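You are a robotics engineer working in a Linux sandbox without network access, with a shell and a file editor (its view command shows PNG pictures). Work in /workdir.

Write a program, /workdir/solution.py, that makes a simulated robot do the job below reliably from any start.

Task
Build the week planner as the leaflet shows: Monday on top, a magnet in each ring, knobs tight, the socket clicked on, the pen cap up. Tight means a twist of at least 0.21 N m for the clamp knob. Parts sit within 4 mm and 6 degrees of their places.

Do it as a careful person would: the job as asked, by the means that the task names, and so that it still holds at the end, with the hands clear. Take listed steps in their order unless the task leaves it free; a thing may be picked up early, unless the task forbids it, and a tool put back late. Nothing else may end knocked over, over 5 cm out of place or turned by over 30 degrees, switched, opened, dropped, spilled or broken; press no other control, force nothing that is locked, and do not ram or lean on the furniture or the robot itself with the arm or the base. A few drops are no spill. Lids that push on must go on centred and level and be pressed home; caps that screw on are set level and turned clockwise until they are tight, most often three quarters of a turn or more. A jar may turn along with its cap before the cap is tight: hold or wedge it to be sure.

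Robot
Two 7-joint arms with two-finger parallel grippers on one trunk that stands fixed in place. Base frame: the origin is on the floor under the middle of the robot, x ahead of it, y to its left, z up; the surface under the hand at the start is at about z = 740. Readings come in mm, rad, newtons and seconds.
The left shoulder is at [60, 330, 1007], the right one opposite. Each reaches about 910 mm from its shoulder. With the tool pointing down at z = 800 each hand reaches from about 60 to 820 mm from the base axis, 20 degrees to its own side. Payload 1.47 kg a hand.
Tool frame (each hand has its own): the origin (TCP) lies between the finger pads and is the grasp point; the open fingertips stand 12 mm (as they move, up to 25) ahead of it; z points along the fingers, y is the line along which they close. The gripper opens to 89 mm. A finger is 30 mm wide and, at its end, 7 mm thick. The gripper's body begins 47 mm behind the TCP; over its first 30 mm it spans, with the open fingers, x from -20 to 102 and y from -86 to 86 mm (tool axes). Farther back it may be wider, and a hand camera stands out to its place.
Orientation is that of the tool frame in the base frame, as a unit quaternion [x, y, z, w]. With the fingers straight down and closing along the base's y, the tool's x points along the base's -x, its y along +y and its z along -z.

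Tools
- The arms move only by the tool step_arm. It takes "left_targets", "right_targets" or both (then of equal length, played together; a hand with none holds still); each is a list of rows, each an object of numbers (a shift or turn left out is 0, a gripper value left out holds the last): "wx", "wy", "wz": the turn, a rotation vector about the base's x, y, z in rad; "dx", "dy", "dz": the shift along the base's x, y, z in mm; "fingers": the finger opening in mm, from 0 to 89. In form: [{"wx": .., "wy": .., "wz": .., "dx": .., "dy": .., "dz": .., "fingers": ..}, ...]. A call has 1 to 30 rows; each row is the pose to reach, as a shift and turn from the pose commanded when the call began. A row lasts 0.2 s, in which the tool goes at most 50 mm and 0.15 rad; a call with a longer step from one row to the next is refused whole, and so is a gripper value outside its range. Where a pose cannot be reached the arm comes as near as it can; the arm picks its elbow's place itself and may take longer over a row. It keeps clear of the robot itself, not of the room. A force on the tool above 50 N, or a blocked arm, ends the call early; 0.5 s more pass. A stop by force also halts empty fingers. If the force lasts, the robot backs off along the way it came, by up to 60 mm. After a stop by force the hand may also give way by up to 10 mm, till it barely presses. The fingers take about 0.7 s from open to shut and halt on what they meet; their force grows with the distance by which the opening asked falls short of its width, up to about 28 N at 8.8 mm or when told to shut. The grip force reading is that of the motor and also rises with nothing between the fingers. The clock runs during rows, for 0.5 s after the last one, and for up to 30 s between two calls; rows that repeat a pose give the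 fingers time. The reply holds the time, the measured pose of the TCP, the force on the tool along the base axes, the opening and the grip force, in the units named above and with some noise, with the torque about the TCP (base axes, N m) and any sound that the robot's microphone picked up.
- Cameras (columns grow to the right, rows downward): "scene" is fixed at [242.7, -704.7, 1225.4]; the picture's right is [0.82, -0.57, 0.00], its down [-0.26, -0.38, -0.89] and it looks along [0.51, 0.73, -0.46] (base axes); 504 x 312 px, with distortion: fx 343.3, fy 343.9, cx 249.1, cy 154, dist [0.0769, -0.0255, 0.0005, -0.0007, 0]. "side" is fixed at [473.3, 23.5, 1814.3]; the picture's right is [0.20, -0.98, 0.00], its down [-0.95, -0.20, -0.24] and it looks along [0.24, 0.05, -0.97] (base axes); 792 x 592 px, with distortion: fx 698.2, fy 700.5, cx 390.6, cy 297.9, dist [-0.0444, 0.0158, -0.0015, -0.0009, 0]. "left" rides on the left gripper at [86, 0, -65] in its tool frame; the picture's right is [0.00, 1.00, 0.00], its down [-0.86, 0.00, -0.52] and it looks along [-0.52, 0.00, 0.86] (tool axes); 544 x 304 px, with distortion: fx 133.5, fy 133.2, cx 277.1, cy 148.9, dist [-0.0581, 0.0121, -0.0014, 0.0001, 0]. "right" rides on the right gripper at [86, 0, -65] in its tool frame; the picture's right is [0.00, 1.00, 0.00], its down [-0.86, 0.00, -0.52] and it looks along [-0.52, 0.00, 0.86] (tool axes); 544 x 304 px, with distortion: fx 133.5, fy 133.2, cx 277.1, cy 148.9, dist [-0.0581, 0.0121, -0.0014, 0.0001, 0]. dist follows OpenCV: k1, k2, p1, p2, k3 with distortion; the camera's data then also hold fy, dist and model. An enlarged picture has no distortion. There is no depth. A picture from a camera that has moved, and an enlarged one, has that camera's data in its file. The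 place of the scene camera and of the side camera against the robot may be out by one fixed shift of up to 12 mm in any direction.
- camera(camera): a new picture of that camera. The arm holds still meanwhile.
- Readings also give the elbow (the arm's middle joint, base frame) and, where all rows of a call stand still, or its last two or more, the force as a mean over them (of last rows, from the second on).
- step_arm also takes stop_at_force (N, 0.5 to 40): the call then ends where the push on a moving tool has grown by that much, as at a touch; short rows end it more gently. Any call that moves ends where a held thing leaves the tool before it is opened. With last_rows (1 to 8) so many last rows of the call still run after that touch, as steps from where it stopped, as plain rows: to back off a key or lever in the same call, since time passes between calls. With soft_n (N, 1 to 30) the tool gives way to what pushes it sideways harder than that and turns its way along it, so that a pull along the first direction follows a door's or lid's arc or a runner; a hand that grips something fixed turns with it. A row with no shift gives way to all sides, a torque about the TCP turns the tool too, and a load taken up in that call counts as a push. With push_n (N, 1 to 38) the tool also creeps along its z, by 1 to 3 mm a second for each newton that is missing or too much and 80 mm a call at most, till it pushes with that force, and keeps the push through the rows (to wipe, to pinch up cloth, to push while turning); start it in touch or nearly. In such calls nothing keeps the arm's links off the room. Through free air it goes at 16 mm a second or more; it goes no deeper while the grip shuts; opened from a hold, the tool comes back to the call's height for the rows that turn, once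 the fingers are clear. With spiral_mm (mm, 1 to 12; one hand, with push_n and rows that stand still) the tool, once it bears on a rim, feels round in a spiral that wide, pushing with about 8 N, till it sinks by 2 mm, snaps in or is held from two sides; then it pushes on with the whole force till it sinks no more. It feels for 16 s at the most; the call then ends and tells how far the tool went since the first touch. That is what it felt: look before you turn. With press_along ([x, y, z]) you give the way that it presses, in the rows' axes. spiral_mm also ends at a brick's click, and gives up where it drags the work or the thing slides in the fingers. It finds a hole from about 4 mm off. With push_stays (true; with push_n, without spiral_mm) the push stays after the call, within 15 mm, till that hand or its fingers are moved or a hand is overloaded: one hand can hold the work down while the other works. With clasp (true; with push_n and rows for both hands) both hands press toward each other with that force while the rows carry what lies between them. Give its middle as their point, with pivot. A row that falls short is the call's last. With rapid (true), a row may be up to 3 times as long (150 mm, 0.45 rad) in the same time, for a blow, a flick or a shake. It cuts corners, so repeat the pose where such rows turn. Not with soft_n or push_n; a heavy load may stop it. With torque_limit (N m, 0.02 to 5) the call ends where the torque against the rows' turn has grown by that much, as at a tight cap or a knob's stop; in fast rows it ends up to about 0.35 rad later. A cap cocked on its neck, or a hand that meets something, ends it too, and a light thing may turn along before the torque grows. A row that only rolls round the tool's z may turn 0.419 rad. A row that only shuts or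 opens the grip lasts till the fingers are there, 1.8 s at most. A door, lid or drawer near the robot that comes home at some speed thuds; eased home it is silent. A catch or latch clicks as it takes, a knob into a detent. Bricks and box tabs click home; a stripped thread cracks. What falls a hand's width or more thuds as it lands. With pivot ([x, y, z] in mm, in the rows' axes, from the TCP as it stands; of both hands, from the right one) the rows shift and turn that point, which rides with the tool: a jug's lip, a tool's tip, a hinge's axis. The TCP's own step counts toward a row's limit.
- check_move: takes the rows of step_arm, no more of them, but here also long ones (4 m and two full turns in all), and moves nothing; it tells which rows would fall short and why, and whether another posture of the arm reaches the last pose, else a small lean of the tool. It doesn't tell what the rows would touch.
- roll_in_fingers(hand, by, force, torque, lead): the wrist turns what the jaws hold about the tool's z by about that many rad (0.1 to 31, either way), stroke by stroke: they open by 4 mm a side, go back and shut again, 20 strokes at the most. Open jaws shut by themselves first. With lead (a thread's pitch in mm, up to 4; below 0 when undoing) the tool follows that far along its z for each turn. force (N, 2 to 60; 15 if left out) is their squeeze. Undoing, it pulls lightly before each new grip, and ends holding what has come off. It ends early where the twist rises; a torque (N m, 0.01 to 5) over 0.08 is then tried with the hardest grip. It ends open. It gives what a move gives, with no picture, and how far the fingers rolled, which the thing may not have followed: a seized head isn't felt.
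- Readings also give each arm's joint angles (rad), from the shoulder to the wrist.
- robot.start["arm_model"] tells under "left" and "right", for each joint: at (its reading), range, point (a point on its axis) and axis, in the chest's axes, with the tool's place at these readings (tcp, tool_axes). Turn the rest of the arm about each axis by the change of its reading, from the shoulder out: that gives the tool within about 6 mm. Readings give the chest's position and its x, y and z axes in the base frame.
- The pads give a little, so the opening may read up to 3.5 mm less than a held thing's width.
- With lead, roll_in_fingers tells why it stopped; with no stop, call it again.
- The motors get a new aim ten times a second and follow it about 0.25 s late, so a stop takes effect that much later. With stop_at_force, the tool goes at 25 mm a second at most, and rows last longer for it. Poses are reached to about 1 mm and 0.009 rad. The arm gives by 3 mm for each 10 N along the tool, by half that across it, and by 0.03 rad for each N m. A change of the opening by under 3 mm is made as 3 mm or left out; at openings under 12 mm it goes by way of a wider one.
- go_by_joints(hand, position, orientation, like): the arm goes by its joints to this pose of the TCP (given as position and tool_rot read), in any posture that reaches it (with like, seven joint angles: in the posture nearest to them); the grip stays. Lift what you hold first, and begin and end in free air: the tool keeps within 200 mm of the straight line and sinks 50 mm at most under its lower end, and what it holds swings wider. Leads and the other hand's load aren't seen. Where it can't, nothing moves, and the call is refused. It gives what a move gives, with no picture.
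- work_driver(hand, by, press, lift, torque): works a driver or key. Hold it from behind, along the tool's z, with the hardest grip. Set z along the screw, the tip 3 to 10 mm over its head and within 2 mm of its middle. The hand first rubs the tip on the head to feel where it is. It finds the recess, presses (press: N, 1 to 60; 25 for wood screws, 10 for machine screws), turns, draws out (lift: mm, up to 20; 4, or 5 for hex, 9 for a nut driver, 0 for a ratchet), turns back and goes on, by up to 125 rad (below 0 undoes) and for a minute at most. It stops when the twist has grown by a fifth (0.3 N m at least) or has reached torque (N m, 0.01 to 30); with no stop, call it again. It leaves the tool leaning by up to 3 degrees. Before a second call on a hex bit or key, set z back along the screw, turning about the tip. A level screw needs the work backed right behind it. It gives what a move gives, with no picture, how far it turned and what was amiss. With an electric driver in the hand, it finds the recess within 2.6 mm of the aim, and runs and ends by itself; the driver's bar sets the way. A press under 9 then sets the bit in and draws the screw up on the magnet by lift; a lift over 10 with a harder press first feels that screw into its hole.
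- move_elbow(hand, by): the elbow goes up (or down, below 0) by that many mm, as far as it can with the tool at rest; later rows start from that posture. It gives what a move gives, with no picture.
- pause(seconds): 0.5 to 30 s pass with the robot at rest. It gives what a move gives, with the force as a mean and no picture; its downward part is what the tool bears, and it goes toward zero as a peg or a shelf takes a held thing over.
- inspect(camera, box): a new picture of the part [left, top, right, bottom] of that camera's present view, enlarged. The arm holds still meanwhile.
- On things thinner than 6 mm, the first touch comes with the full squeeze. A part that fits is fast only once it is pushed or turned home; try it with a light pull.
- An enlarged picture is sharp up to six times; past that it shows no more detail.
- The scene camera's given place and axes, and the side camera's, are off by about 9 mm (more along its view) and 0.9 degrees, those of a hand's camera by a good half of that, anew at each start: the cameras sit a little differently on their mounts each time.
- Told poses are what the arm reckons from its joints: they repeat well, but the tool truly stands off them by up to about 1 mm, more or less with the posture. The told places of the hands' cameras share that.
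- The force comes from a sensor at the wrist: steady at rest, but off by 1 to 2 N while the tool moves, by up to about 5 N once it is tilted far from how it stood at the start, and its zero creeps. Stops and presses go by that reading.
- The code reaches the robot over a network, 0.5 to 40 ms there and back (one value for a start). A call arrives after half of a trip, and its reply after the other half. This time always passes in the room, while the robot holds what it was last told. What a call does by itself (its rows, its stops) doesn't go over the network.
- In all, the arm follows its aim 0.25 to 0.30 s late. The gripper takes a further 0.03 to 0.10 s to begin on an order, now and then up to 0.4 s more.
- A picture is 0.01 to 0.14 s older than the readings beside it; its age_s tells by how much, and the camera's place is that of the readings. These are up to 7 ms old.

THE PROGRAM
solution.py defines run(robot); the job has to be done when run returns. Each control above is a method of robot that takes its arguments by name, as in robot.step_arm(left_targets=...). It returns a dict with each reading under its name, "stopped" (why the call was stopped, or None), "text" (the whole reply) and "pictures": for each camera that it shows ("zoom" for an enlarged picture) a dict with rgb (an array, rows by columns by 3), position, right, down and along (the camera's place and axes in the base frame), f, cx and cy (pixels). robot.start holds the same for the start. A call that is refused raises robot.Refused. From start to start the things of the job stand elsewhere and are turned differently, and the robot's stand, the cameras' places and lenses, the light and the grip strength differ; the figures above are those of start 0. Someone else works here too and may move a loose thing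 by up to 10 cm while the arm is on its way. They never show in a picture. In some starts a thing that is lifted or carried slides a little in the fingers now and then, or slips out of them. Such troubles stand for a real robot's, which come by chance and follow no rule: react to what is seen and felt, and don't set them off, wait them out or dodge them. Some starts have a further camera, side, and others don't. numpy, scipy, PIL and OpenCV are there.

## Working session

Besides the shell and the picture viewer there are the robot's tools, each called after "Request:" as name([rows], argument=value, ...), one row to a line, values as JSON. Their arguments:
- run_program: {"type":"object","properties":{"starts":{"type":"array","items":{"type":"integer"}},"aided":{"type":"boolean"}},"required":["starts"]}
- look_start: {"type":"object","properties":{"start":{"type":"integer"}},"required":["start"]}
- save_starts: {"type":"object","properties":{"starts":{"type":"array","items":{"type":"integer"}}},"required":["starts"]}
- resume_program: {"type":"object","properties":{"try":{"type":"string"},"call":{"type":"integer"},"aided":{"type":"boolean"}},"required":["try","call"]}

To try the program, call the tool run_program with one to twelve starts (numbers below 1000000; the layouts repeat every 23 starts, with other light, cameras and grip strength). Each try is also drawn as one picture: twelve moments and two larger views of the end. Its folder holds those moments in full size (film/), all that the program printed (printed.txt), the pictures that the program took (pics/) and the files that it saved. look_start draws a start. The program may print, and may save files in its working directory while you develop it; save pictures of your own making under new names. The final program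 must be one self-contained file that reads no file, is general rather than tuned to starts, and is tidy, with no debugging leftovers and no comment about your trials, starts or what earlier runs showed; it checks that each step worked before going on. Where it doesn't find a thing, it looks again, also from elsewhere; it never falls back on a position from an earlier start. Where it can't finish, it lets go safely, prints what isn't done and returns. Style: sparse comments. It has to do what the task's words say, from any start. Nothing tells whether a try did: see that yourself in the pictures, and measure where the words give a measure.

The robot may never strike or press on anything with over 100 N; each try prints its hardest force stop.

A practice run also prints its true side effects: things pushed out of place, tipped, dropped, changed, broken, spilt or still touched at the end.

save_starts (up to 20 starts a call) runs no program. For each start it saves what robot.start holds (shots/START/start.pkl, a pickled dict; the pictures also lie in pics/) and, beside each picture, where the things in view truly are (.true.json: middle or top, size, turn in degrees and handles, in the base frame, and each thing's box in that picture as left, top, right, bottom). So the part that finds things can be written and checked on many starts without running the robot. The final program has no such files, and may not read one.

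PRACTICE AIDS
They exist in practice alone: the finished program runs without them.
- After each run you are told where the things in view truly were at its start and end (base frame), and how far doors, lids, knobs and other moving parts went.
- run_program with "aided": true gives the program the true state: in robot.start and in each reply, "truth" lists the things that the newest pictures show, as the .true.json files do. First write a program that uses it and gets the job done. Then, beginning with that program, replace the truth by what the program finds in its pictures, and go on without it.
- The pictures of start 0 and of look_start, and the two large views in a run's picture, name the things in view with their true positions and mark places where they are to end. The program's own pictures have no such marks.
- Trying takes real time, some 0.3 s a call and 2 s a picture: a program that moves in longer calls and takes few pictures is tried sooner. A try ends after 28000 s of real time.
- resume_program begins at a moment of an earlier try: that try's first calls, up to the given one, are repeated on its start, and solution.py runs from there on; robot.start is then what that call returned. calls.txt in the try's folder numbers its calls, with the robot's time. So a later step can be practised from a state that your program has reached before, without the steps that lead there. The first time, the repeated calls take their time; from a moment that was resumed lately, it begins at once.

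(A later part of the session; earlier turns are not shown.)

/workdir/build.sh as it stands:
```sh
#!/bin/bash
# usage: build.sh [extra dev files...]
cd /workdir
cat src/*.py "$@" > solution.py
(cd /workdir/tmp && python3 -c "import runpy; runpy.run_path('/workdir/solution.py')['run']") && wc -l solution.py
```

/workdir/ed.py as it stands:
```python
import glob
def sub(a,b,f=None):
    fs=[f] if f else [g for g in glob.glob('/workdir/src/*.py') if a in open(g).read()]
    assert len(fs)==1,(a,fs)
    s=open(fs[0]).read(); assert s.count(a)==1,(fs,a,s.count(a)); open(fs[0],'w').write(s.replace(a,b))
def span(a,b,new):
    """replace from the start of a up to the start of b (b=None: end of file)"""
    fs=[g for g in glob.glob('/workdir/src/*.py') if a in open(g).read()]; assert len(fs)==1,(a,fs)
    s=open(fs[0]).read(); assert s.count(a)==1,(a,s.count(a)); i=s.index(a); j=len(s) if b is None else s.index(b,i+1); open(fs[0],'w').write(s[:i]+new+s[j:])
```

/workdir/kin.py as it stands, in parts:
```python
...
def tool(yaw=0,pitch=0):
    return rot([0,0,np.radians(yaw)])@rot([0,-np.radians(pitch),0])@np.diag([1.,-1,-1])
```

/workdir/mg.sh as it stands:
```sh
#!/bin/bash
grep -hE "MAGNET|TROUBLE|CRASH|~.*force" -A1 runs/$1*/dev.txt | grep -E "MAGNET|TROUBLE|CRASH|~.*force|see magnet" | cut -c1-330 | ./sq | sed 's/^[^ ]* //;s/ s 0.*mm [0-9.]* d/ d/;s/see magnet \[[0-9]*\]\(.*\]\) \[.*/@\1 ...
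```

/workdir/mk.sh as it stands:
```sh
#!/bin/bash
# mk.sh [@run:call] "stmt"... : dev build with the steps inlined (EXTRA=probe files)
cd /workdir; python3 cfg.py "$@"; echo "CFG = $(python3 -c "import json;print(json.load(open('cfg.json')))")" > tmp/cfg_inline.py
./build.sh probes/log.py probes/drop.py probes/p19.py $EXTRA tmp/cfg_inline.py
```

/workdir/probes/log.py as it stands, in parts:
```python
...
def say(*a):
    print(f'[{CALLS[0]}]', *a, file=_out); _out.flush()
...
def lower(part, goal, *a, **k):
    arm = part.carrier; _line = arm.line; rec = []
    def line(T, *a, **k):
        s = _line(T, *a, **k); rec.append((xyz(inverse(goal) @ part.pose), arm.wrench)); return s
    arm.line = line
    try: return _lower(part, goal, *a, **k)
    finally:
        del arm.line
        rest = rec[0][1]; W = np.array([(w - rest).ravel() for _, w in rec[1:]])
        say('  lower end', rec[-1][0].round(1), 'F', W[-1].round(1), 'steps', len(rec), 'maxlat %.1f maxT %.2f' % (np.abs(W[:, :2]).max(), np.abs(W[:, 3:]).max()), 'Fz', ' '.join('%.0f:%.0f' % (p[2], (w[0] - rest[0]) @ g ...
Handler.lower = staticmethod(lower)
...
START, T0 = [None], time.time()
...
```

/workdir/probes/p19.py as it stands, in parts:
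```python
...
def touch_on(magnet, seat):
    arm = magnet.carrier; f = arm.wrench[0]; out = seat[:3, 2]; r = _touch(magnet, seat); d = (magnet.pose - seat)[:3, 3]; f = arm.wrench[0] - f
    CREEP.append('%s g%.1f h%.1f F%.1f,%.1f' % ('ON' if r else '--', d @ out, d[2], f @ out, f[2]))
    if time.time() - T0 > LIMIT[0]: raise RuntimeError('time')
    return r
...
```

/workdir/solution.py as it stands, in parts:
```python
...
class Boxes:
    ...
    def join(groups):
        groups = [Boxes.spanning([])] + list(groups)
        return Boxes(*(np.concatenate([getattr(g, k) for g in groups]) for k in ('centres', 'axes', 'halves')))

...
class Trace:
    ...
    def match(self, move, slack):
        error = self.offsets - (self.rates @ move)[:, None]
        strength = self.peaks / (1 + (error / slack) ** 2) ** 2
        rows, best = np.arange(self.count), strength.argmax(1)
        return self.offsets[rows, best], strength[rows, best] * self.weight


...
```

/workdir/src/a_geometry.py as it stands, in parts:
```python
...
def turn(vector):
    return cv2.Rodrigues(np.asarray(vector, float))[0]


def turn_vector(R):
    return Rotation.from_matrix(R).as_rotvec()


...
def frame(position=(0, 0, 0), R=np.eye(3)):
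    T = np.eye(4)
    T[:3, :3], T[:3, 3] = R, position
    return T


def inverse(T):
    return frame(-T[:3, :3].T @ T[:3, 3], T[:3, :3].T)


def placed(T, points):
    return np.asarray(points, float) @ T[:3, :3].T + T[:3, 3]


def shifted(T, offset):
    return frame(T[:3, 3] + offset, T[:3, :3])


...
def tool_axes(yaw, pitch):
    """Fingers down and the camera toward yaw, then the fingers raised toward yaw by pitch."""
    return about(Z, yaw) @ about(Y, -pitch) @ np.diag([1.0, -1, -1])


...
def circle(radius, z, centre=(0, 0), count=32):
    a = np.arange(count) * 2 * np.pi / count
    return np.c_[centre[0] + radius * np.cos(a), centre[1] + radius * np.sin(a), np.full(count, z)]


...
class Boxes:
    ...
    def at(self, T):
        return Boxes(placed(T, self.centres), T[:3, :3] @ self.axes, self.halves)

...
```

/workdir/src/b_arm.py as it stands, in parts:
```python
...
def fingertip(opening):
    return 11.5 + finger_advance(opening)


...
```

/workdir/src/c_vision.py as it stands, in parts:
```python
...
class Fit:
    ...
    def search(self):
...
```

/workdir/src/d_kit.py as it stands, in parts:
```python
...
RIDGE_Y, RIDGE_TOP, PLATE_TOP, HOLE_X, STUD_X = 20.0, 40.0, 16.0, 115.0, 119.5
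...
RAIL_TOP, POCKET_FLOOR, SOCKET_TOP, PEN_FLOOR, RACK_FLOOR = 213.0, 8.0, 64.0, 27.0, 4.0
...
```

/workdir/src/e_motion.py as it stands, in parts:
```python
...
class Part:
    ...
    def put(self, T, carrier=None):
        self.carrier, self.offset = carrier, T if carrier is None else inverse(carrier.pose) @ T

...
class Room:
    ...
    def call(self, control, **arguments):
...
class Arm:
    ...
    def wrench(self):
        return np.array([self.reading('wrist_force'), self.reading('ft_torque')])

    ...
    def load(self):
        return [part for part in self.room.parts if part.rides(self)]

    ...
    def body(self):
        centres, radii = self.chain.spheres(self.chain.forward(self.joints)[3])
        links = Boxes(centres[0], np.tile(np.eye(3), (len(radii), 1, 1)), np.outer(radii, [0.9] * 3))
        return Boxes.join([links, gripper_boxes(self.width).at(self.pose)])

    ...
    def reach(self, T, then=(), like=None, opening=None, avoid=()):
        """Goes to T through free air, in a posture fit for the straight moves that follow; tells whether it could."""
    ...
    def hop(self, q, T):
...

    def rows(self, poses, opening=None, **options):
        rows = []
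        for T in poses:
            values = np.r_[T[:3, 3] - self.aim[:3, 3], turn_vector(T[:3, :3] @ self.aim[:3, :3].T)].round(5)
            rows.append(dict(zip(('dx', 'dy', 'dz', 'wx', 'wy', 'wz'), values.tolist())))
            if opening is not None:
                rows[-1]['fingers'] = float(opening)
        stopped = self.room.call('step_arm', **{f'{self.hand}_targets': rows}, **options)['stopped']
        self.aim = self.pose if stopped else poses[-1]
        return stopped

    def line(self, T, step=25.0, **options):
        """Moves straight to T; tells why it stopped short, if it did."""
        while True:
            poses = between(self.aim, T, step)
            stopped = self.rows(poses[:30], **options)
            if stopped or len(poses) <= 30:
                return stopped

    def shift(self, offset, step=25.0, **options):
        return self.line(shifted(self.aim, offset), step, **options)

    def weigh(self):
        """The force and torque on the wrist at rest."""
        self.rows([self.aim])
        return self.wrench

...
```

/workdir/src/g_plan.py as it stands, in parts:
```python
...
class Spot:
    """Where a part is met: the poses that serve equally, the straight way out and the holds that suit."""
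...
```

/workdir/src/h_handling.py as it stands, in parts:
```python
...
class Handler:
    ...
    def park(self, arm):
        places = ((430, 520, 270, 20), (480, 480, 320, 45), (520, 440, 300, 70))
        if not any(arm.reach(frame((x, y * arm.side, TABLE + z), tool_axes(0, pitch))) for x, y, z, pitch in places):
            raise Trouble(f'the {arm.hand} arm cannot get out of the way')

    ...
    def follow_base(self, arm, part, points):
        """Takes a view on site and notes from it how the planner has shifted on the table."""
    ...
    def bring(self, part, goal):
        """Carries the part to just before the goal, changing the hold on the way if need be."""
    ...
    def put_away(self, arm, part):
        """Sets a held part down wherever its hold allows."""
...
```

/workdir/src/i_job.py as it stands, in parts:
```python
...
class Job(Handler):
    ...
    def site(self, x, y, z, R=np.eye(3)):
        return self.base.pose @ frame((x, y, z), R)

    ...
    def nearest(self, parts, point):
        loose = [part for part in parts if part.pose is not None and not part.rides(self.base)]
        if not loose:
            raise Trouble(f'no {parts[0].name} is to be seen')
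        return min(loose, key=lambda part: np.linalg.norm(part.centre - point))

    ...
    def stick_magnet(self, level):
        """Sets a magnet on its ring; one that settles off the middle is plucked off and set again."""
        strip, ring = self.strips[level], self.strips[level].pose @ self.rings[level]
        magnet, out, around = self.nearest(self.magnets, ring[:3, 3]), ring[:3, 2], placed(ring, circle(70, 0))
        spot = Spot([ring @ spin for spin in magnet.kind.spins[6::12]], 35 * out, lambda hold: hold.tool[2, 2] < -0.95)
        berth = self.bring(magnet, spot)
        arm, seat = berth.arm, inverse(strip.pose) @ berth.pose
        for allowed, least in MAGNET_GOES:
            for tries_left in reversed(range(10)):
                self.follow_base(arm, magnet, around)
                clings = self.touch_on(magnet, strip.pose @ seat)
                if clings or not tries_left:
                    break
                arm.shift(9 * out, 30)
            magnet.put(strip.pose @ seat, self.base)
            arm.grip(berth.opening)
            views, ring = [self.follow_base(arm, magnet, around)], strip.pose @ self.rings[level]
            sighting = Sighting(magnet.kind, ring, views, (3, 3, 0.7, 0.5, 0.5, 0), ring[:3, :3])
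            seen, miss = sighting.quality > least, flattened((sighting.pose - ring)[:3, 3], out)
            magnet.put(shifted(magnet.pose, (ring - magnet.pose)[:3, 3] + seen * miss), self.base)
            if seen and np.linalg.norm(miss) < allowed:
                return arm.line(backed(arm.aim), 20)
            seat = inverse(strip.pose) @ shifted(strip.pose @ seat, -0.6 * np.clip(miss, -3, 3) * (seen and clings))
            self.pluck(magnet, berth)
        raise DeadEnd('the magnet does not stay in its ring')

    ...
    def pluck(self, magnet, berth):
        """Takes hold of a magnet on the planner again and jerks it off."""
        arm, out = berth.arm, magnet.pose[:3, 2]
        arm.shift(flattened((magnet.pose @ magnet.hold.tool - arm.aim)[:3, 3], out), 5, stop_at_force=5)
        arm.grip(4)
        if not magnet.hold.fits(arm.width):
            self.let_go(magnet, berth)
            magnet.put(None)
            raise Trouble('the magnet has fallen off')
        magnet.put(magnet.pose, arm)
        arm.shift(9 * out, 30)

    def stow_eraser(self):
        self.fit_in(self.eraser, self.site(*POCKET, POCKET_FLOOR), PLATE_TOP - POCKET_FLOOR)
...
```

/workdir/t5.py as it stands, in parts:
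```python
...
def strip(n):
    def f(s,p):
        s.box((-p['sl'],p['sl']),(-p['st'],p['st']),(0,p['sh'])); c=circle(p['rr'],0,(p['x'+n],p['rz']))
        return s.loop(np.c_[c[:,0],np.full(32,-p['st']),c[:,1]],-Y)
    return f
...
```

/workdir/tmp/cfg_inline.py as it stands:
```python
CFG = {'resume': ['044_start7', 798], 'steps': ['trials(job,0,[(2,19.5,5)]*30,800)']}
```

```bash
cd /workdir && python3 - <<'E'
from ed import *
sub("""            for tries_left in reversed(range(10)):
                self.follow_base(arm, magnet, around)
                clings = self.touch_on(magnet, strip.pose @ seat)
                if clings or not tries_left:
                    break
                arm.shift(9 * out, 30)
""","""            for tries_left in reversed(range(30)):
                self.follow_base(arm, magnet, around)
                clings = self.touch_on(magnet, strip.pose @ seat)
                if clings or not tries_left:
                    break
                arm.shift(9 * out, 30)
                arm.shift(21 * out)
""")
sub("""        magnet.put(magnet.pose, arm)
        arm.shift(9 * out, 30)
""","""        magnet.put(magnet.pose, arm)
        arm.shift(9 * out, 30)
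        arm.shift(21 * out)
""")
E
sed -i "s/CREEP.append('%s g%.1f h%.1f F%.1f,%.1f' % ('ON' if r else '--', d @ out, d\[2\], f @ out, f\[2\]))/CREEP.append('ON g%.1f h%.1f F%.1f,%.1f' % (d @ out, d[2], f @ out, f[2]) if r else '-')/" probes/p19.py; ./mk.sh @044_start7:798 "fussy(2,1300)" "once(17,13,16,15,14)"
```

```text
2452 solution.py
```

Request:
resume_program(try="044_start7", call=798, aided=true)

```text
start 7: the program ran to its end; ended at 2456 s after 1390 calls; force stops 0; side effects: planner magnet is still touched; picture: runs/063_start7/film.png
truly, at the start (base frame, mm): planner base middle [699.0, 53.0, 760.0], turned -115.0 degrees; grooved post middle [714.0, -154.0, 751.0], turned -82.0 degrees; grooved post middle [696.0, -228.0, 751.0], turned -89.0 degrees; head rail middle [666.0, -284.0, 750.0], turned 4.0 degrees; day strip middle [729.0, 360.0, 759.0], turned -90.0 degrees; pin magnet middle [559.0, 146.0, 751.0], turned -70.0 degrees; day strip middle [553.0, 373.0, 755.0], turned -90.0 degrees; pin magnet middle [531.0, 94.0, 751.0], turned -107.0 degrees; day strip middle [787.0, 340.0, 743.0], turned -91.0 degrees; pin magnet middle [531.0, 46.0, 751.0], turned -88.0 degrees; day strip middle [573.0, 353.0, 743.0], turned -90.0 degrees; pin magnet middle [555.0, -9.0, 751.0], turned -87.0 degrees; day strip middle [671.0, 333.0, 759.0], turned -105.0 degrees; pin magnet middle [535.0, -97.0, 751.0], turned -76.0 degrees; planner pen middle [825.0, 320.0, 751.0], turned -180.0 degrees; mini eraser middle [879.0, -278.0, 753.0], turned -8.0 degrees
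truly, at the end (base frame, mm): planner base middle [614.0, 22.0, 760.0], turned -92.0 degrees; grooved post middle [639.0, 136.0, 857.0], turned -92.0 degrees; grooved post middle [631.0, -94.0, 857.0], turned 88.0 degrees; head rail middle [636.0, 21.0, 944.0], turned 88.0 degrees; day strip middle [634.0, 22.0, 795.0], turned -92.0 degrees; pin magnet middle [521.0, 220.0, 752.0], turned -85.0 degrees; day strip middle [635.0, 22.0, 825.0], turned -92.0 degrees; pin magnet middle [531.0, 94.0, 751.0], turned -107.0 degrees; day strip middle [635.0, 22.0, 855.0], turned -92.0 degrees; pin magnet middle [582.0, -2.0, 766.0], turned 89.0 degrees; day strip middle [635.0, 22.0, 885.0], turned -92.0 degrees; pin magnet middle [561.0, -179.0, 752.0], turned -72.0 degrees; day strip middle [637.0, 22.0, 915.0], turned -92.0 degrees; pin magnet middle [620.0, -8.0, 916.0], turned -93.0 degrees; planner pen middle [825.0, 320.0, 751.0], turned -180.0 degrees; mini eraser middle [879.0, -278.0, 753.0], turned -8.0 degrees
```

```bash
cd /workdir; ./mg.sh 063
```

```text
 0 - - - - - - - - - - - - - - - - - - - - - - - - - - - - - - [-11.8 3.5 9.9] t90 b[0.4 0.5 0] y-91 | q 0.52 d [0.04 4.33 7.97]
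 0 - - - - - - - - - - - - - - - - - - - - - - - - - - ON g0.4 h11.1 F0.2,-0.5 [-48.1 11.4 -29.1] t100 b[1.5 0 0] y-92 | q 0.01 d [0.41 1.86 4.22]
TROUBLE the magnet has fallen off
 4 - - - ON g-0.2 h2.2 F0.4,-1.0 [-11.9 0.4 -0.1] t90 b[0.2 0.3 0] y-92 | q 0.16 d [0.02 1.1 0.25]
 4 - - - - ON g-1.3 h3.4 F0.1,-0.6 [-12.2 3.4 2.9] t90 b[2.5 -0.5 0] y-92 | q 0.17 d [0.38 2.59 3.25]
 4 ON g2.4 h1.9 F-0.0,-1.1 [-12.2 3.4 3.9] t91 b[3.7 -0.6 0] y-92 | q 0.14 d [0.33 3.18 4.91]
 4 ON g-0.5 h3.5 F-0.2,-1.4 [-11 4.4 2.9] t89 b[1 0.5 0] y-92 | q 0.17 d [-0.34 3.5 2.97]
 4 ON g-1.1 h4.1 F-0.1,-2.9 [-12.2 7.4 4.9] t90 b[0.9 0.3 0] y-92 | q 0.20 d [0.06 5.21 5.29]
 4 - - - - - - - - ON g-0.7 h6.0 F-0.2,-3.0 [-12.1 3.4 1.9] t90 b[1.7 0 0] y-92 | q 0.24 d [0.56 4.66 2.65]
 4 ON g-1.6 h6.4 F0.6,-0.7 [-11.1 5.4 0.9] t90 b[1.1 -0.1 0] y-92 | q 0.22 d [1.08 5.71 1.2]
CRASH most recent call last): | File "solution.py", line 2450, in main | try: exec(line, dict(globals(), job=job, N=N, go=go, whole=whole, tolerant=tolerant, once=once)) | File "<string>", line 1, in <module> | File "solution.py", line 2439, in once | try: S[i][1](*S[i][2:]) | File "solution.py", line 2075, in stick_magne
```

```bash
cd /workdir && sed -n '830,850p' runs/063_start7/calls.txt | cut -c1-150; python3 - <<'E'
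import pickle,re,numpy as np
np.set_printoptions(suppress=True,linewidth=220,precision=1)
L=pickle.load(open('runs/063_start7/log.pkl','rb'))
P=np.array([np.r_[p['call'],p['tool'][:3,3],p['w']] for p in L[3:66]])
print(P[::3].T)
E
grep "~" runs/063*/dev.txt | head -5
```

```text
830 1342.4 s step_arm
831 1342.4 s inspect
832 1344.1 s step_arm
833 1344.8 s step_arm
834 1345.6 s step_arm
835 1346.4 s step_arm
836 1347.2 s step_arm
837 1347.9 s step_arm
838 1348.7 s step_arm
839 1349.5 s step_arm
840 1350.2 s step_arm
841 1351.0 s step_arm
842 1351.8 s step_arm
843 1352.6 s step_arm
844 1353.3 s step_arm
845 1354.1 s step_arm
846 1354.9 s step_arm
847 1355.0 s inspect
848 1356.6 s step_arm
849 1357.4 s step_arm
850 1358.1 s step_arm
[[ 815.   847.   888.   938.   988.  1036.  1085.  1138.  1188.  1232.  1283.  1318.  1366.  1415.  1462.  1509.  1558.  1606.  1653.  1701.  1739. ]
 [ 572.4  578.1  574.9  576.9  576.4  576.3  575.8  575.6  575.2  575.4  574.3  573.   571.7  571.1  571.2  570.5  570.5  570.8  570.6  570.7  517. ]
 [ -14.2  -12.7  -13.   -12.5  -12.1  -12.2   -9.7  -10.1   -9.8   -9.2   -8.2   -7.6   -5.5   -5.    -4.4   -3.7   -2.7   -1.2   -1.5   -1.1  -96.9]
 [ 801.8  805.3  803.7  806.7  805.9  806.7  808.1  809.1  809.1  810.   809.9  813.6  816.1  815.1  815.7  816.   817.   817.6  817.7  818.6  831.2]
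 [  15.3   14.7   14.7   14.7   14.7   14.7   14.7   14.7   14.7   14.7   14.7   14.7   14.7   14.7   14.7   14.7   14.7   14.7   14.7   14.7   23.7]]
```

```bash
cd /workdir && grep -n -A1 -- "-37.1" runs/060*/dev.txt | cut -c1-60; cat show.py | head -30; python3 - <<'E'
import pickle,cv2,numpy as np,re
L=pickle.load(open('/workdir/runs/060_start7/log.pkl','rb'))
T=open('/workdir/runs/060_start7/dev.txt').read().split('\n')
i=[k for k,l in enumerate(T) if '-37.1' in l][0]; n=int(re.search(r'magnet \[(\d+)\]',T[i+1])[1]); print(n)
im=[cv2.imdecode(np.frombuffer(L[k]['rgb'],np.uint8),1)[...,::-1] for k in (n-1,n)]
cv2.imwrite('/workdir/tmp/m.png',np.hstack([cv2.resize(x,(760,425)) for x in im]))
E
```

```text
90:[1462]   MAGNET 4 -- g-2.6 h3.6 F0.5,-0.2 -- g-1.2 h3.7 F
91-[1462]   see magnet [59] q 0.02 s 0.06 n 151 mm 0.30 d [ 
from t10 import *
import os, glob, copy
def show(run,cols,w,idx,plain=False):
    if run.lstrip('-').isdigit(): run=os.path.basename(sorted(glob.glob('/workdir/runs/*'))[int(run)])
    V=views(run); K=kinds(); ims=[]
    for i in idx:
        v=V[i]; last={}
        for name,g,T,s,a in v.p['fits']: last[name]=T
        items=[] if plain else [(K[n].shape,T) for n,T in last.items() if n in K]
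        v.pose=v.p.get('pose2',v.pose)
        im=overlay(v,items=items,s=2)
        cv2.putText(im,str(i),(5,40),0,1.4,(0,255,255),3); ims.append(im)
    mont(ims,cols,'/workdir/tmp/m.png',w)
if __name__=='__main__':
    show(sys.argv[1],int(sys.argv[2]),int(sys.argv[3]),[int(a) for a in sys.argv[4:] if a!='p'],'p' in sys.argv)
59
```

View /workdir/tmp/m.png

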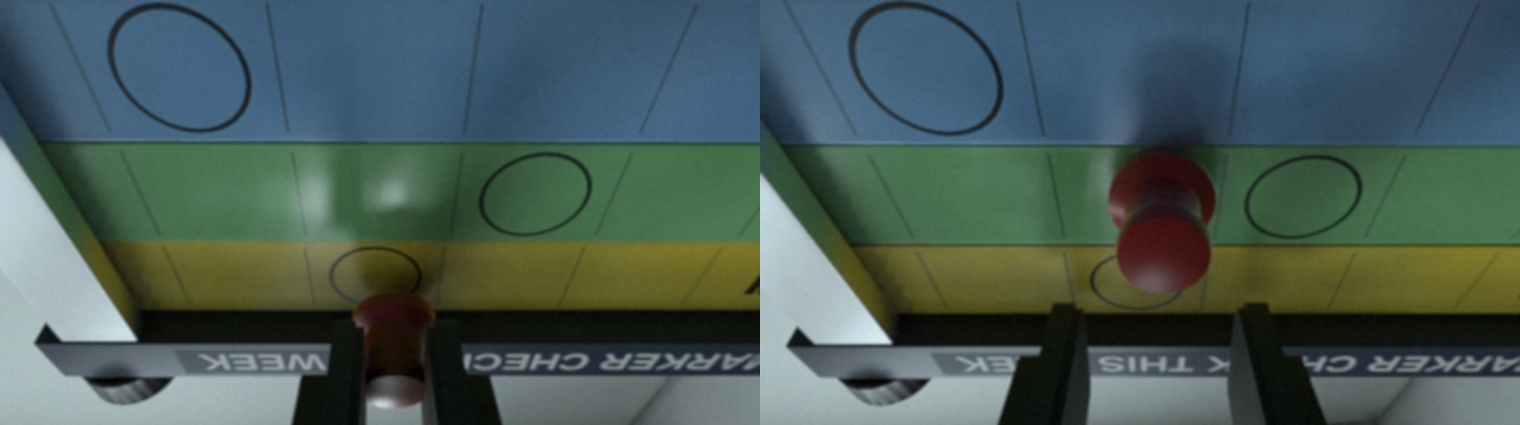

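```bash
cd /workdir && python3 - <<'E'
import pickle,re,numpy as np
for run in ('060','063'):
    L=pickle.load(open(f'runs/{run}_start7/log.pkl','rb')); out=[]
    for l in open(f'runs/{run}_start7/dev.txt'):
        m=re.match(r'\[\d+\]\s+site (\d+) q (\S+) n \d+ d \[(.*?)\]',l)
        if m: out.append(L[int(m[1])]['w'])
        if 'MAGNET' in l:
            r=['+' if w=='ON' else '-' for w in l.split() if w in('ON','--','-')]
            print(l.split()[2],' '.join('%.0f%s'%((w-14)*10,c) for w,c in zip(out,r))); out=[]
L=pickle.load(open(f'runs/062_start7/log.pkl','rb')); out=[]
for l in open(f'runs/062_start7/dev.txt'):
    m=re.match(r'\[\d+\]\s+site (\d+)',l)
    if m: out.append(L[int(m[1])]['w'])
    if 'TRIAL 0' in l:
        f=[float(x) for x in re.findall(r':(-?[\d.]+)',l)][1:]; print(out[:2],'+' if max(f)>1.9 or min(f)<-1 else '-',end=' '); out=[]
E
sed -n '/^def trials/,$p' runs/051*/solution.py | cut -c1-220; grep -h TRIAL runs/051*/dev.txt | ./sq | sed 's/^[^ ]* TRIAL//' | cut -c1-330 | head -9
```

```text
1 13- 13+
1 13- 13- 13- 13- 13- 13- 13- 13- 13- 13-
1 13- 13+
1 13- 13+
0 7- 7- 7- 7- 7- 7- 7- 7- 7- 7-
4 13+
4 13+
4 13+
4 13- 13- 13- 13- 13- 13- 13- 13- 13- 13-
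2 13+
2 13- 13+
2 13- 13- 13- 13- 13- 13- 13- 13+
3 7- 7+
3 13+
3 13- 13- 13+
0 13- 7- 7- 7- 7- 7- 7- 7- 7- 7- 7- 7- 7- 7- 7- 7- 7- 7- 7- 7- 7- 7- 7- 7- 7- 7- 7- 7- 7- 7-
0 7- 7- 7- 7- 7- 7- 7- 7- 7- 7- 7- 7- 7- 7- 7- 7- 7- 7- 7- 7- 7- 7- 7- 7- 7- 7- 7+
4 7- 7- 7- 7+
4 7- 7- 7- 7- 7+
4 7+
4 7+
4 7+
4 7- 7- 7- 7- 7- 7- 7- 7- 7+
4 7+
[15.3, 15.3] - [15.3, 15.3] + [15.3, 15.3] - [14.7, 14.7] + [14.7, 14.7] - [19.2, 18.9] - [15.3, 15.3] - [15.3, 15.3] - [15.3, 15.3] + [15.3, 15.3] + [15.3, 15.3] - [15.3, 15.3] - [15.3, 15.3] - [14.7, 14.7] + [14.7, 14.7] - [14.7, 14.7] + [14.7, 14.7] + [14.7, 14.7] + [14.7, 14.7] + [14.7, 14.7] - [14.7, 14.7] - [14.7, 14.7] - [15.3, 15.3] - def trials(job, level, plan):
    ring = job.strips[level].pose @ job.rings[level]; strip = job.strips[level]
    magnet, out, along = job.nearest(job.magnets, ring[:3, 3]), ring[:3, 2], ring[:3, 0]
    spot = Spot([ring @ spin for spin in magnet.kind.spins[6::12]], 35 * out, lambda hold: hold.tool[2, 2] < -0.95)
    berth = job.bring(magnet, spot)
    arm, seated = berth.arm, berth.pose @ inverse(magnet.offset)
    pts = placed(strip.pose, [(x, -3, z) for x in (-100, -50) for z in (0, 30)] if arm.side < 0 else [(x, -3, z) for x in (70, 110) for z in (-5, 40)])
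    job.watch(arm.other, pts, 3 * unit(along * arm.side + 0.55 * out), [strip], [arm.body().at(frame(-35 * out))], dips=(12, 27))
    rest = arm.weigh()
    def F(): return (arm.wrench - rest)[0] @ out
    def st(): return '%.1f:%.1f' % ((arm.pose - seated)[:3, 3] @ out, F())
    def look(): return arm.other.picture(pts).index
    def pull():
        for _ in range(9):
            arm.shift(0.8 * out)
            if F() < -1.5: return 'CLING', st()
        return 'no', st()
    r = ('no',)
    for how in plan:
        if r[0] == 'CLING': arm.creep(-out, 2.5, 10); arm.shift(8 * out, 30)
        arm.line(shifted(seated, 35 * out), 10); arm.line(shifted(seated, 8 * out), 8)
        rest = arm.weigh(); rec = [look(), st()]
        for _ in range(20):
            arm.shift(-0.8 * out); rec.append(st()); f = F(); look()
            if f > 1.2: break
        r = pull(); say('TRIAL', level, *rec, *r, look())
        if arm.width < 10: say('TRIAL lost'); break
    arm.creep(-out, 1.5, 14); magnet.put(berth.pose, job.base); arm.picture(); t = truly(magnet); arm.grip(36); arm.line(backed(arm.aim), 20)
    arm.picture(); say('TRIAL base', truly(job.base), t, truly(magnet))
CFG = {'resume': ['044_start7', 798], 'steps': ["trials(job,4,'AAAAAAAA')", "trials(job,1,'AAAAA')"]}
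 4 4 8.0:0.0 7.0:-0.1 7.0:-0.1 5.7:-0.1 4.9:-0.3 3.2:-0.1 3.4:-0.3 2.5:-0.2 1.2:-0.2 1.2:-0.1 -0.1:-0.0 -0.6:0.5 -1.4:1.2 -1.6:0.9 -2.1:1.9 CLING 1.8:-1.5 19
 4 20 8.0:0.0 7.0:0.1 6.6:0.1 5.8:0.2 4.8:0.0 3.6:0.2 3.5:0.2 2.6:0.3 1.2:0.1 1.4:0.1 -0.1:0.3 -0.6:1.0 -1.0:0.9 -1.7:1.4 no 5.0:0.2 34
 4 35 8.0:0.0 7.1:0.1 7.1:0.2 5.7:0.2 4.8:0.1 3.5:0.2 3.7:0.2 2.6:0.0 1.1:0.1 1.1:-0.3 0.1:-0.0 -0.6:0.8 -1.5:1.2 no 6.0:-0.1 48
 4 49 8.2:0.0 6.8:-0.1 7.0:-0.2 5.9:-0.1 4.6:-0.1 4.8:-0.1 3.0:-0.1 2.2:0.0 2.4:-0.0 0.8:0.2 -0.2:0.1 -0.7:0.8 -1.5:1.2 no 6.1:-0.1 62
 4 63 8.3:0.0 6.8:0.1 7.0:0.2 6.0:0.3 4.6:0.2 3.7:0.3 3.9:0.3 2.2:0.4 1.5:0.5 1.5:0.3 0.1:0.3 -0.4:0.8 -1.3:1.6 no 5.3:0.2 76
 4 77 7.9:0.0 7.9:0.1 6.3:-0.0 5.4:-0.0 5.1:0.0 3.9:0.0 3.3:0.1 2.8:0.2 1.9:0.2 1.0:-0.0 0.9:0.2 -0.4:0.6 -1.3:1.0 -2.1:1.7 CLING 2.0:-2.0 91
 4 92 8.0:0.0 7.2:0.1 6.2:-0.2 5.9:-0.1 4.9:0.1 3.5:-0.1 3.7:0.0 2.8:-0.1 1.3:-0.2 0.5:-0.1 0.5:-0.1 -0.5:0.7 -1.3:1.0 -2.0:1.4 no 4.5:-0.2 106
 4 107 7.9:0.0 6.9:-0.1 7.1:0.0 5.6:-0.2 4.9:0.0 3.2:-0.2 3.4:-0.2 2.3:-0.2 1.2:-0.2 1.4:-0.2 0.1:-0.5 -1.1:0.0 -1.3:0.8 -2.2:1.4 no 4.1:-0.5 121
 base true[0 1 0] y-90 t0 true[2.2 0.1 -0.1] y-90 t90 true[1.2 0.1 -2.1] y-90 t89
```

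```bash
cd /workdir; cat > probes/p21.py <<'E'
def trials(job, level, plan, limit, drift=False):
    strip = job.strips[level]; ring = strip.pose @ job.rings[level]
    magnet, out = job.nearest(job.magnets, ring[:3, 3]), ring[:3, 2]; around = placed(ring, circle(70, 0)); side = np.cross(Z, out)
    spot = Spot([ring @ spin for spin in magnet.kind.spins[6::12]], 35 * out, lambda hold: hold.tool[2, 2] < -0.95)
    berth = job.bring(magnet, spot); arm, seat = berth.arm, inverse(strip.pose) @ berth.pose
    A = np.c_[out, side, Z]
    if drift:
        home = arm.aim; err = lambda: ((arm.pose - home)[:3, 3] @ A).round(1); rec = [err()]
        for k in range(8): s = arm.shift(-20 * out - 5 * Z, 8, stop_at_force=3); arm.line(home); rec.append(int(bool(s)))
        rec.append(err())
        for k in range(4):
            for j in range(12): arm.shift(-0.8 * out + 0.48 * Z)
            arm.line(home)
        say('TRIAL drift', *rec, err())
    for offset in plan:
        if time.time() - T0 > limit: break
        job.follow_base(arm, magnet, around); seated = strip.pose @ seat @ inverse(magnet.offset)
        arm.hop(arm.joints, shifted(seated, 30 * out + offset * side))
        arm.line(shifted(seated, 6 * out + offset * side), 8); rest = arm.weigh()[0]
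        F = lambda: (arm.wrench[0] - rest) @ A
        P = lambda: (arm.pose - seated)[:3, 3] @ A
        rec = []
        for k in range(14):
            arm.shift(-0.8 * out); rec.append('%.1f:%.0f' % (P()[0], F()[0]))
            if F()[0] > 1.2: break
        rec = rec[-5:] + ['at', P()[1:].round(1)]
        arm.shift(1.0 * Z); rec += ['W%.1f' % F()[2], '|']; arm.shift(-0.5 * Z)
        for k in range(int(abs(offset) / 1.5)):
            arm.shift(-1.5 * np.sign(offset) * side - 0.5 * out * (F()[0] < 0.8)); rec.append('%.0f:%.0f' % (P()[1], F()[1] * np.sign(offset)))
        arm.shift(1.5 * Z); rec += ['F', F().round(1), P().round(1)]
        say('TRIAL', level, offset, *rec)
        arm.shift(9 * out, 30); arm.shift(21 * out)
        if arm.width < 10: say('TRIAL lost'); return
    job.put_away(arm, magnet)
E
EXTRA=probes/p21.py ./mk.sh @044_start7:798 "trials(job,0,[12,-12,12,-12,18,-18,0,0,9,-9],900,True)" "trials(job,2,[12,-12,12,-12,0,0],1200)"
```

```text
2486 solution.py
```

Request:
resume_program(try="044_start7", call=798, aided=true)

```text
start 7: the program ran to its end; ended at 1749 s after 499 calls; force stops 0; side effects: none; picture: runs/064_start7/film.png
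truly, at the start (base frame, mm): planner base middle [699.0, 53.0, 760.0], turned -115.0 degrees; grooved post middle [714.0, -154.0, 751.0], turned -82.0 degrees; grooved post middle [696.0, -228.0, 751.0], turned -89.0 degrees; head rail middle [666.0, -284.0, 750.0], turned 4.0 degrees; day strip middle [729.0, 360.0, 759.0], turned -90.0 degrees; pin magnet middle [559.0, 146.0, 751.0], turned -70.0 degrees; day strip middle [553.0, 373.0, 755.0], turned -90.0 degrees; pin magnet middle [531.0, 94.0, 751.0], turned -107.0 degrees; day strip middle [787.0, 340.0, 743.0], turned -91.0 degrees; pin magnet middle [531.0, 46.0, 751.0], turned -88.0 degrees; day strip middle [573.0, 353.0, 743.0], turned -90.0 degrees; pin magnet middle [555.0, -9.0, 751.0], turned -87.0 degrees; day strip middle [671.0, 333.0, 759.0], turned -105.0 degrees; pin magnet middle [535.0, -97.0, 751.0], turned -76.0 degrees; planner pen middle [825.0, 320.0, 751.0], turned -180.0 degrees; mini eraser middle [879.0, -278.0, 753.0], turned -8.0 degrees
truly, at the end (base frame, mm): planner base middle [616.0, 21.0, 760.0], turned -92.0 degrees; grooved post middle [640.0, 135.0, 857.0], turned -92.0 degrees; grooved post middle [632.0, -95.0, 857.0], turned 88.0 degrees; head rail middle [636.0, 20.0, 944.0], turned 88.0 degrees; day strip middle [636.0, 21.0, 795.0], turned -92.0 degrees; pin magnet middle [521.0, 220.0, 752.0], turned -85.0 degrees; day strip middle [636.0, 21.0, 825.0], turned -92.0 degrees; pin magnet middle [531.0, 94.0, 751.0], turned -107.0 degrees; day strip middle [636.0, 21.0, 855.0], turned -92.0 degrees; pin magnet middle [620.0, -180.0, 752.0], turned -105.0 degrees; day strip middle [636.0, 21.0, 885.0], turned -92.0 degrees; pin magnet middle [561.0, -179.0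, 752.0], turned -72.0 degrees; day strip middle [636.0, 21.0, 915.0], turned -92.0 degrees; pin magnet middle [581.0, 220.0, 752.0], turned -50.0 degrees; planner pen middle [825.0, 320.0, 751.0], turned -180.0 degrees; mini eraser middle [879.0, -278.0, 753.0], turned -8.0 degrees
```

```bash
cd /workdir; grep -hE "TRIAL|CRASH|TROUBLE" runs/064*/dev.txt | ./sq | sed 's/^[^ ]* TRIAL//' | cut -c1-230
```

```text
 drift [0.2 0 -0.4] 0 0 0 0 0 0 0 0 [0.2 -0.7 0] [0.1 -0.3 0.8]
 0 12 2.7:0 1.2:-0 1.2:0 1.2:-0 1.1:2 at [12.4 1] W2.2 | 12:2 8:-0 8:0 6:1 5:0 3:1 2:0 0:1 F [0.6 0.2 -0.2] [-0.4 -0.2 2]
 0 -12 1.1:-0 -0.3:-1 -0.3:-1 -0.5:1 -0.7:2 at [-11.7 0.6] W0.1 | -12:1 -11:3 -9:3 -7:1 -5:3 -4:4 -2:1 -1:3 F [1.4 -1.7 -3.6] [-1.7 -0.9 0.4]
 0 12 4.1:-0 4.2:-0 3.0:-0 2.4:0 2.1:2 at [12.7 -0.3] W-0.5 | 11:0 10:0 8:0 6:0 5:0 3:0 2:0 0:0 F [0.4 -0.1 -0.4] [1.9 0 2]
 0 -12 3.6:0 2.6:0 2.6:0 1.3:-0 0.9:1 at [-11.4 -0.2] W0.6 | -11:1 -9:1 -8:1 -6:1 -4:1 -3:1 -1:1 0:1 F [2.2 0.1 -0.2] [0.9 0.9 2.1]
 0 18 3.8:-0 2.5:-0 2.7:-0 1.4:0 0.9:2 at [17.7 -0.5] W0.3 | 17:-0 15:0 14:0 12:1 11:1 9:0 8:0 6:0 4:0 3:0 2:0 0:0 F [0.4 -0.1 0] [0.7 -0.3 1.7]
 0 -18 3.7:-0 2.7:-0 1.5:-0 1.2:0 1.1:3 at [-17.8 -0.3] W-0.6 | -17:1 -15:1 -14:1 -12:1 -11:1 -9:1 -8:1 -6:1 -5:1 -3:1 -2:1 -0:1 F [2.2 -0.5 -0.6] [1.2 0.3 1.4]
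 0 0 2.7:-0 2.1:-0 1.5:0 1.1:1 1.1:2 at [0.5 -0.5] W-0.8 | F [2.5 0.1 -0.8] [0.7 -0.1 1.2]
 0 0 3.2:0 1.9:0 2.1:0 0.6:1 0.5:2 at [0.1 0.1] W-0.7 | F [2.7 0.4 -0.6] [0.5 0.2 1.4]
 0 9 5.4:-0 5.1:-0 3.7:0 2.7:0 2.0:2 at [8.5 -0.1] W-0.1 | 8:0 6:-0 5:0 3:1 1:0 -0:0 F [1.9 0.1 -0.2] [1.7 0.4 2.2]
 0 -9 2.8:-0 2.3:-0 1.7:0 1.2:1 1.2:2 at [-8.8 -0.1] W-0.4 | -9:1 -7:1 -5:1 -4:1 -3:1 -1:1 F [2.6 -0.3 -0.7] [0.4 -0.5 1.7]
 2 12 3.1:-0 1.3:-0 1.5:-0 0.7:0 0.3:1 at [12.1 -0.3] W-0.2 | 10:0 9:0 7:0 6:0 5:0 2:0 1:0 -0:1 F [2.1 0 -0.5] [-0.2 0.1 1.5]
 2 -12 2.6:-0 1.0:-1 0.6:1 0.5:1 -0.3:2 at [-11.8 0.2] W-0.8 | -12:1 -11:2 -9:2 -8:1 -4:-1 -4:1 -3:2 -2:3 F [1.7 -2.6 -0.6] [-1.1 -2.1 0.7]
 2 12 1.5:0 1.7:0 0.8:0 -0.1:1 -0.2:1 at [11.6 -0.2] W-0.3 | 10:0 9:0 7:0 5:0 4:0 3:1 2:1 -0:1 F [0.8 -0.1 -0.2] [-1.1 -0.6 2.2]
 2 -12 2.9:-0 1.8:-1 1.8:-0 0.9:1 0.2:2 at [-12.1 0.2] W-1.7 | -11:1 -11:4 -8:-1 -7:1 -5:1 -3:-0 -2:1 -2:2 F [1.6 -2.2 -2.4] [-0.4 -1.6 0.6]
 2 0 1.7:-0 0.8:-0 0.7:-0 -0.1:0 -0.6:2 at [0.4 -0.1] W-0.4 | F [0.2 0.1 0] [-0.9 -0.6 2.2]
 2 0 2.9:-0 1.6:0 1.8:0 0.7:0 0.2:1 at [-0.1 -0.2] W0.1 | F [0.1 0 0.3] [0.1 -0.5 1.8]
```

```bash
cd /workdir; python3 - <<'E'
from ed import *
span("    def rows(self, poses, opening=None, **options):","    def line(self, T, step=25.0",'''    def rows(self, poses, opening=None, **options):
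        rows = []
        for T in poses:
            shift, twist = (T - self.aim)[:3, 3].round(1), turn_vector(T[:3, :3] @ self.aim[:3, :3].T).round(3)
            rows.append(dict(zip(('dx', 'dy', 'dz', 'wx', 'wy', 'wz'), np.r_[shift, twist].tolist())))
            if opening is not None:
                rows[-1]['fingers'] = float(opening)
        stopped = self.room.call('step_arm', **{f'{self.hand}_targets': rows}, **options)['stopped']
        self.aim = self.pose if stopped else frame(self.aim[:3, 3] + shift, turn(twist) @ self.aim[:3, :3])
        return stopped

''')
E
cat > probes/p21.py <<'E'
def trials(job, level, plan, limit):
    strip = job.strips[level]; ring = strip.pose @ job.rings[level]
    magnet, out = job.nearest(job.magnets, ring[:3, 3]), ring[:3, 2]; around = placed(ring, circle(70, 0)); side = np.cross(Z, out)
    spot = Spot([ring @ spin for spin in magnet.kind.spins[6::12]], 35 * out, lambda hold: hold.tool[2, 2] < -0.95)
    berth = job.bring(magnet, spot); arm, seat = berth.arm, inverse(strip.pose) @ berth.pose
    A = np.c_[out, side, Z]; o = arm.other
    top = job.site(-60 * o.side, RIDGE_Y, RAIL_TOP)[:3, 3]
    for yaw, pitch in ((-60 * o.side, 20), (-90 * o.side, 25), (-30 * o.side, 20), (0, 0)):
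        R = tool_axes(yaw, pitch); tool = frame(top - R @ (-16, 0, fingertip(0)), R)
        if o.reach(shifted(tool, 40 * Z), [shifted(tool, -10 * Z)], opening=0, avoid=[arm.body().at(frame(-40 * out))]): break
    else: say('TRIAL no helper'); return
    o.line(shifted(tool, 8 * Z), 8); r0 = o.weigh()[0]; o.line(shifted(tool, -5 * Z), 2, stop_at_force=4)
    for k in range(20):
        if (o.wrench[0] - r0)[2] < 25: o.shift(-1.5 * Z)
    say('TRIAL helper', yaw, pitch, (o.wrench[0] - r0).round(1))
    for forces in plan:
        if time.time() - T0 > limit: break
        job.follow_base(arm, magnet, around); seated = strip.pose @ seat @ inverse(magnet.offset)
        arm.line(shifted(seated, 6 * out), 8); rest = arm.weigh()[0]
        F = lambda: (arm.wrench[0] - rest) @ A
        P = lambda: (arm.pose - seated)[:3, 3] @ A
        rec = []
        for force in forces:
            for k in range(14):
                if F()[0] > force: break
                arm.shift(-(0.8 if force < 2 else 1.2) * out)
            rec.append('%.1f:%.0f' % (P()[0], F()[0]))
            for k in range(20):
                if F()[0] < 2.5: break
                arm.shift(max(0.5, (F()[0] - 3) / 5) * out)
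            arm.shift(1.6 * Z); rec += ['%.1f,%.1f' % (F()[0], F()[2])]; on = F()[2] < -0.7 - 0.4 * max(F()[0], 0); arm.shift(-1.6 * Z)
            rec.append('ON' if on else '|')
            if on: break
        say('TRIAL', level, *rec)
        arm.shift(9 * out, 30); arm.shift(21 * out)
        if arm.width < 10: say('TRIAL lost'); return
    o.shift(40 * Z, 5); job.park(o); job.put_away(arm, magnet)
E
EXTRA=probes/p21.py ./mk.sh @044_start7:798 "trials(job,0,[(1.2,7,12,18)]*10,700)" "trials(job,2,[(1.2,7,12,18)]*6,1200)"
```

```text
2489 solution.py
```

Request:
resume_program(try="044_start7", call=798, aided=true)

```text
start 7: the program ran to its end; ended at 1552 s after 238 calls; force stops 0; side effects: none; picture: runs/065_start7/film.png
truly, at the start (base frame, mm): planner base middle [699.0, 53.0, 760.0], turned -115.0 degrees; grooved post middle [714.0, -154.0, 751.0], turned -82.0 degrees; grooved post middle [696.0, -228.0, 751.0], turned -89.0 degrees; head rail middle [666.0, -284.0, 750.0], turned 4.0 degrees; day strip middle [729.0, 360.0, 759.0], turned -90.0 degrees; pin magnet middle [559.0, 146.0, 751.0], turned -70.0 degrees; day strip middle [553.0, 373.0, 755.0], turned -90.0 degrees; pin magnet middle [531.0, 94.0, 751.0], turned -107.0 degrees; day strip middle [787.0, 340.0, 743.0], turned -91.0 degrees; pin magnet middle [531.0, 46.0, 751.0], turned -88.0 degrees; day strip middle [573.0, 353.0, 743.0], turned -90.0 degrees; pin magnet middle [555.0, -9.0, 751.0], turned -87.0 degrees; day strip middle [671.0, 333.0, 759.0], turned -105.0 degrees; pin magnet middle [535.0, -97.0, 751.0], turned -76.0 degrees; planner pen middle [825.0, 320.0, 751.0], turned -180.0 degrees; mini eraser middle [879.0, -278.0, 753.0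], turned -8.0 degrees
truly, at the end (base frame, mm): planner base middle [625.0, 21.0, 760.0], turned -90.0 degrees; grooved post middle [644.0, 137.0, 856.0], turned -90.0 degrees; grooved post middle [646.0, -93.0, 856.0], turned 90.0 degrees; head rail middle [645.0, 22.0, 944.0], turned 90.0 degrees; day strip middle [645.0, 21.0, 795.0], turned -90.0 degrees; pin magnet middle [521.0, 220.0, 752.0], turned -85.0 degrees; day strip middle [645.0, 22.0, 825.0], turned -89.0 degrees; pin magnet middle [531.0, 94.0, 751.0], turned -107.0 degrees; day strip middle [645.0, 22.0, 855.0], turned -89.0 degrees; pin magnet middle [620.0, -180.0, 752.0], turned -106.0 degrees; day strip middle [645.0, 22.0, 885.0], turned -90.0 degrees; pin magnet middle [561.0, -179.0, 752.0], turned -72.0 degrees; day strip middle [645.0, 22.0, 915.0], turned -89.0 degrees; pin magnet middle [581.0, 220.0, 752.0], turned -47.0 degrees; planner pen middle [825.0, 320.0, 751.0], turned -180.0 degrees; mini eraser middle [879.0, -278.0, 753.0], turned -8.0 degrees
```

```bash
cd /workdir; grep -hE "TRIAL|CRASH|TROUBLE|~" runs/065*/dev.txt | ./sq | sed 's/^[^ ]* TRIAL//' | cut -c1-230
```

```text
 helper 60 20 [-4.3 -4.4 25.4]
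 0 0.8:2 3.2,-1.1 | 0.5:8 2.7,-0.9 | 0.3:12 -0.0,-0.1 | -0.9:20 2.5,-0.7 |
 helper 60 20 [-5.5 -3.5 26.4]
 2 -0.2:1 -0.2,0.0 | -1.0:8 2.0,-0.6 | -1.9:13 2.0,-0.8 | -2.6:18 3.3,-1.0 |
```

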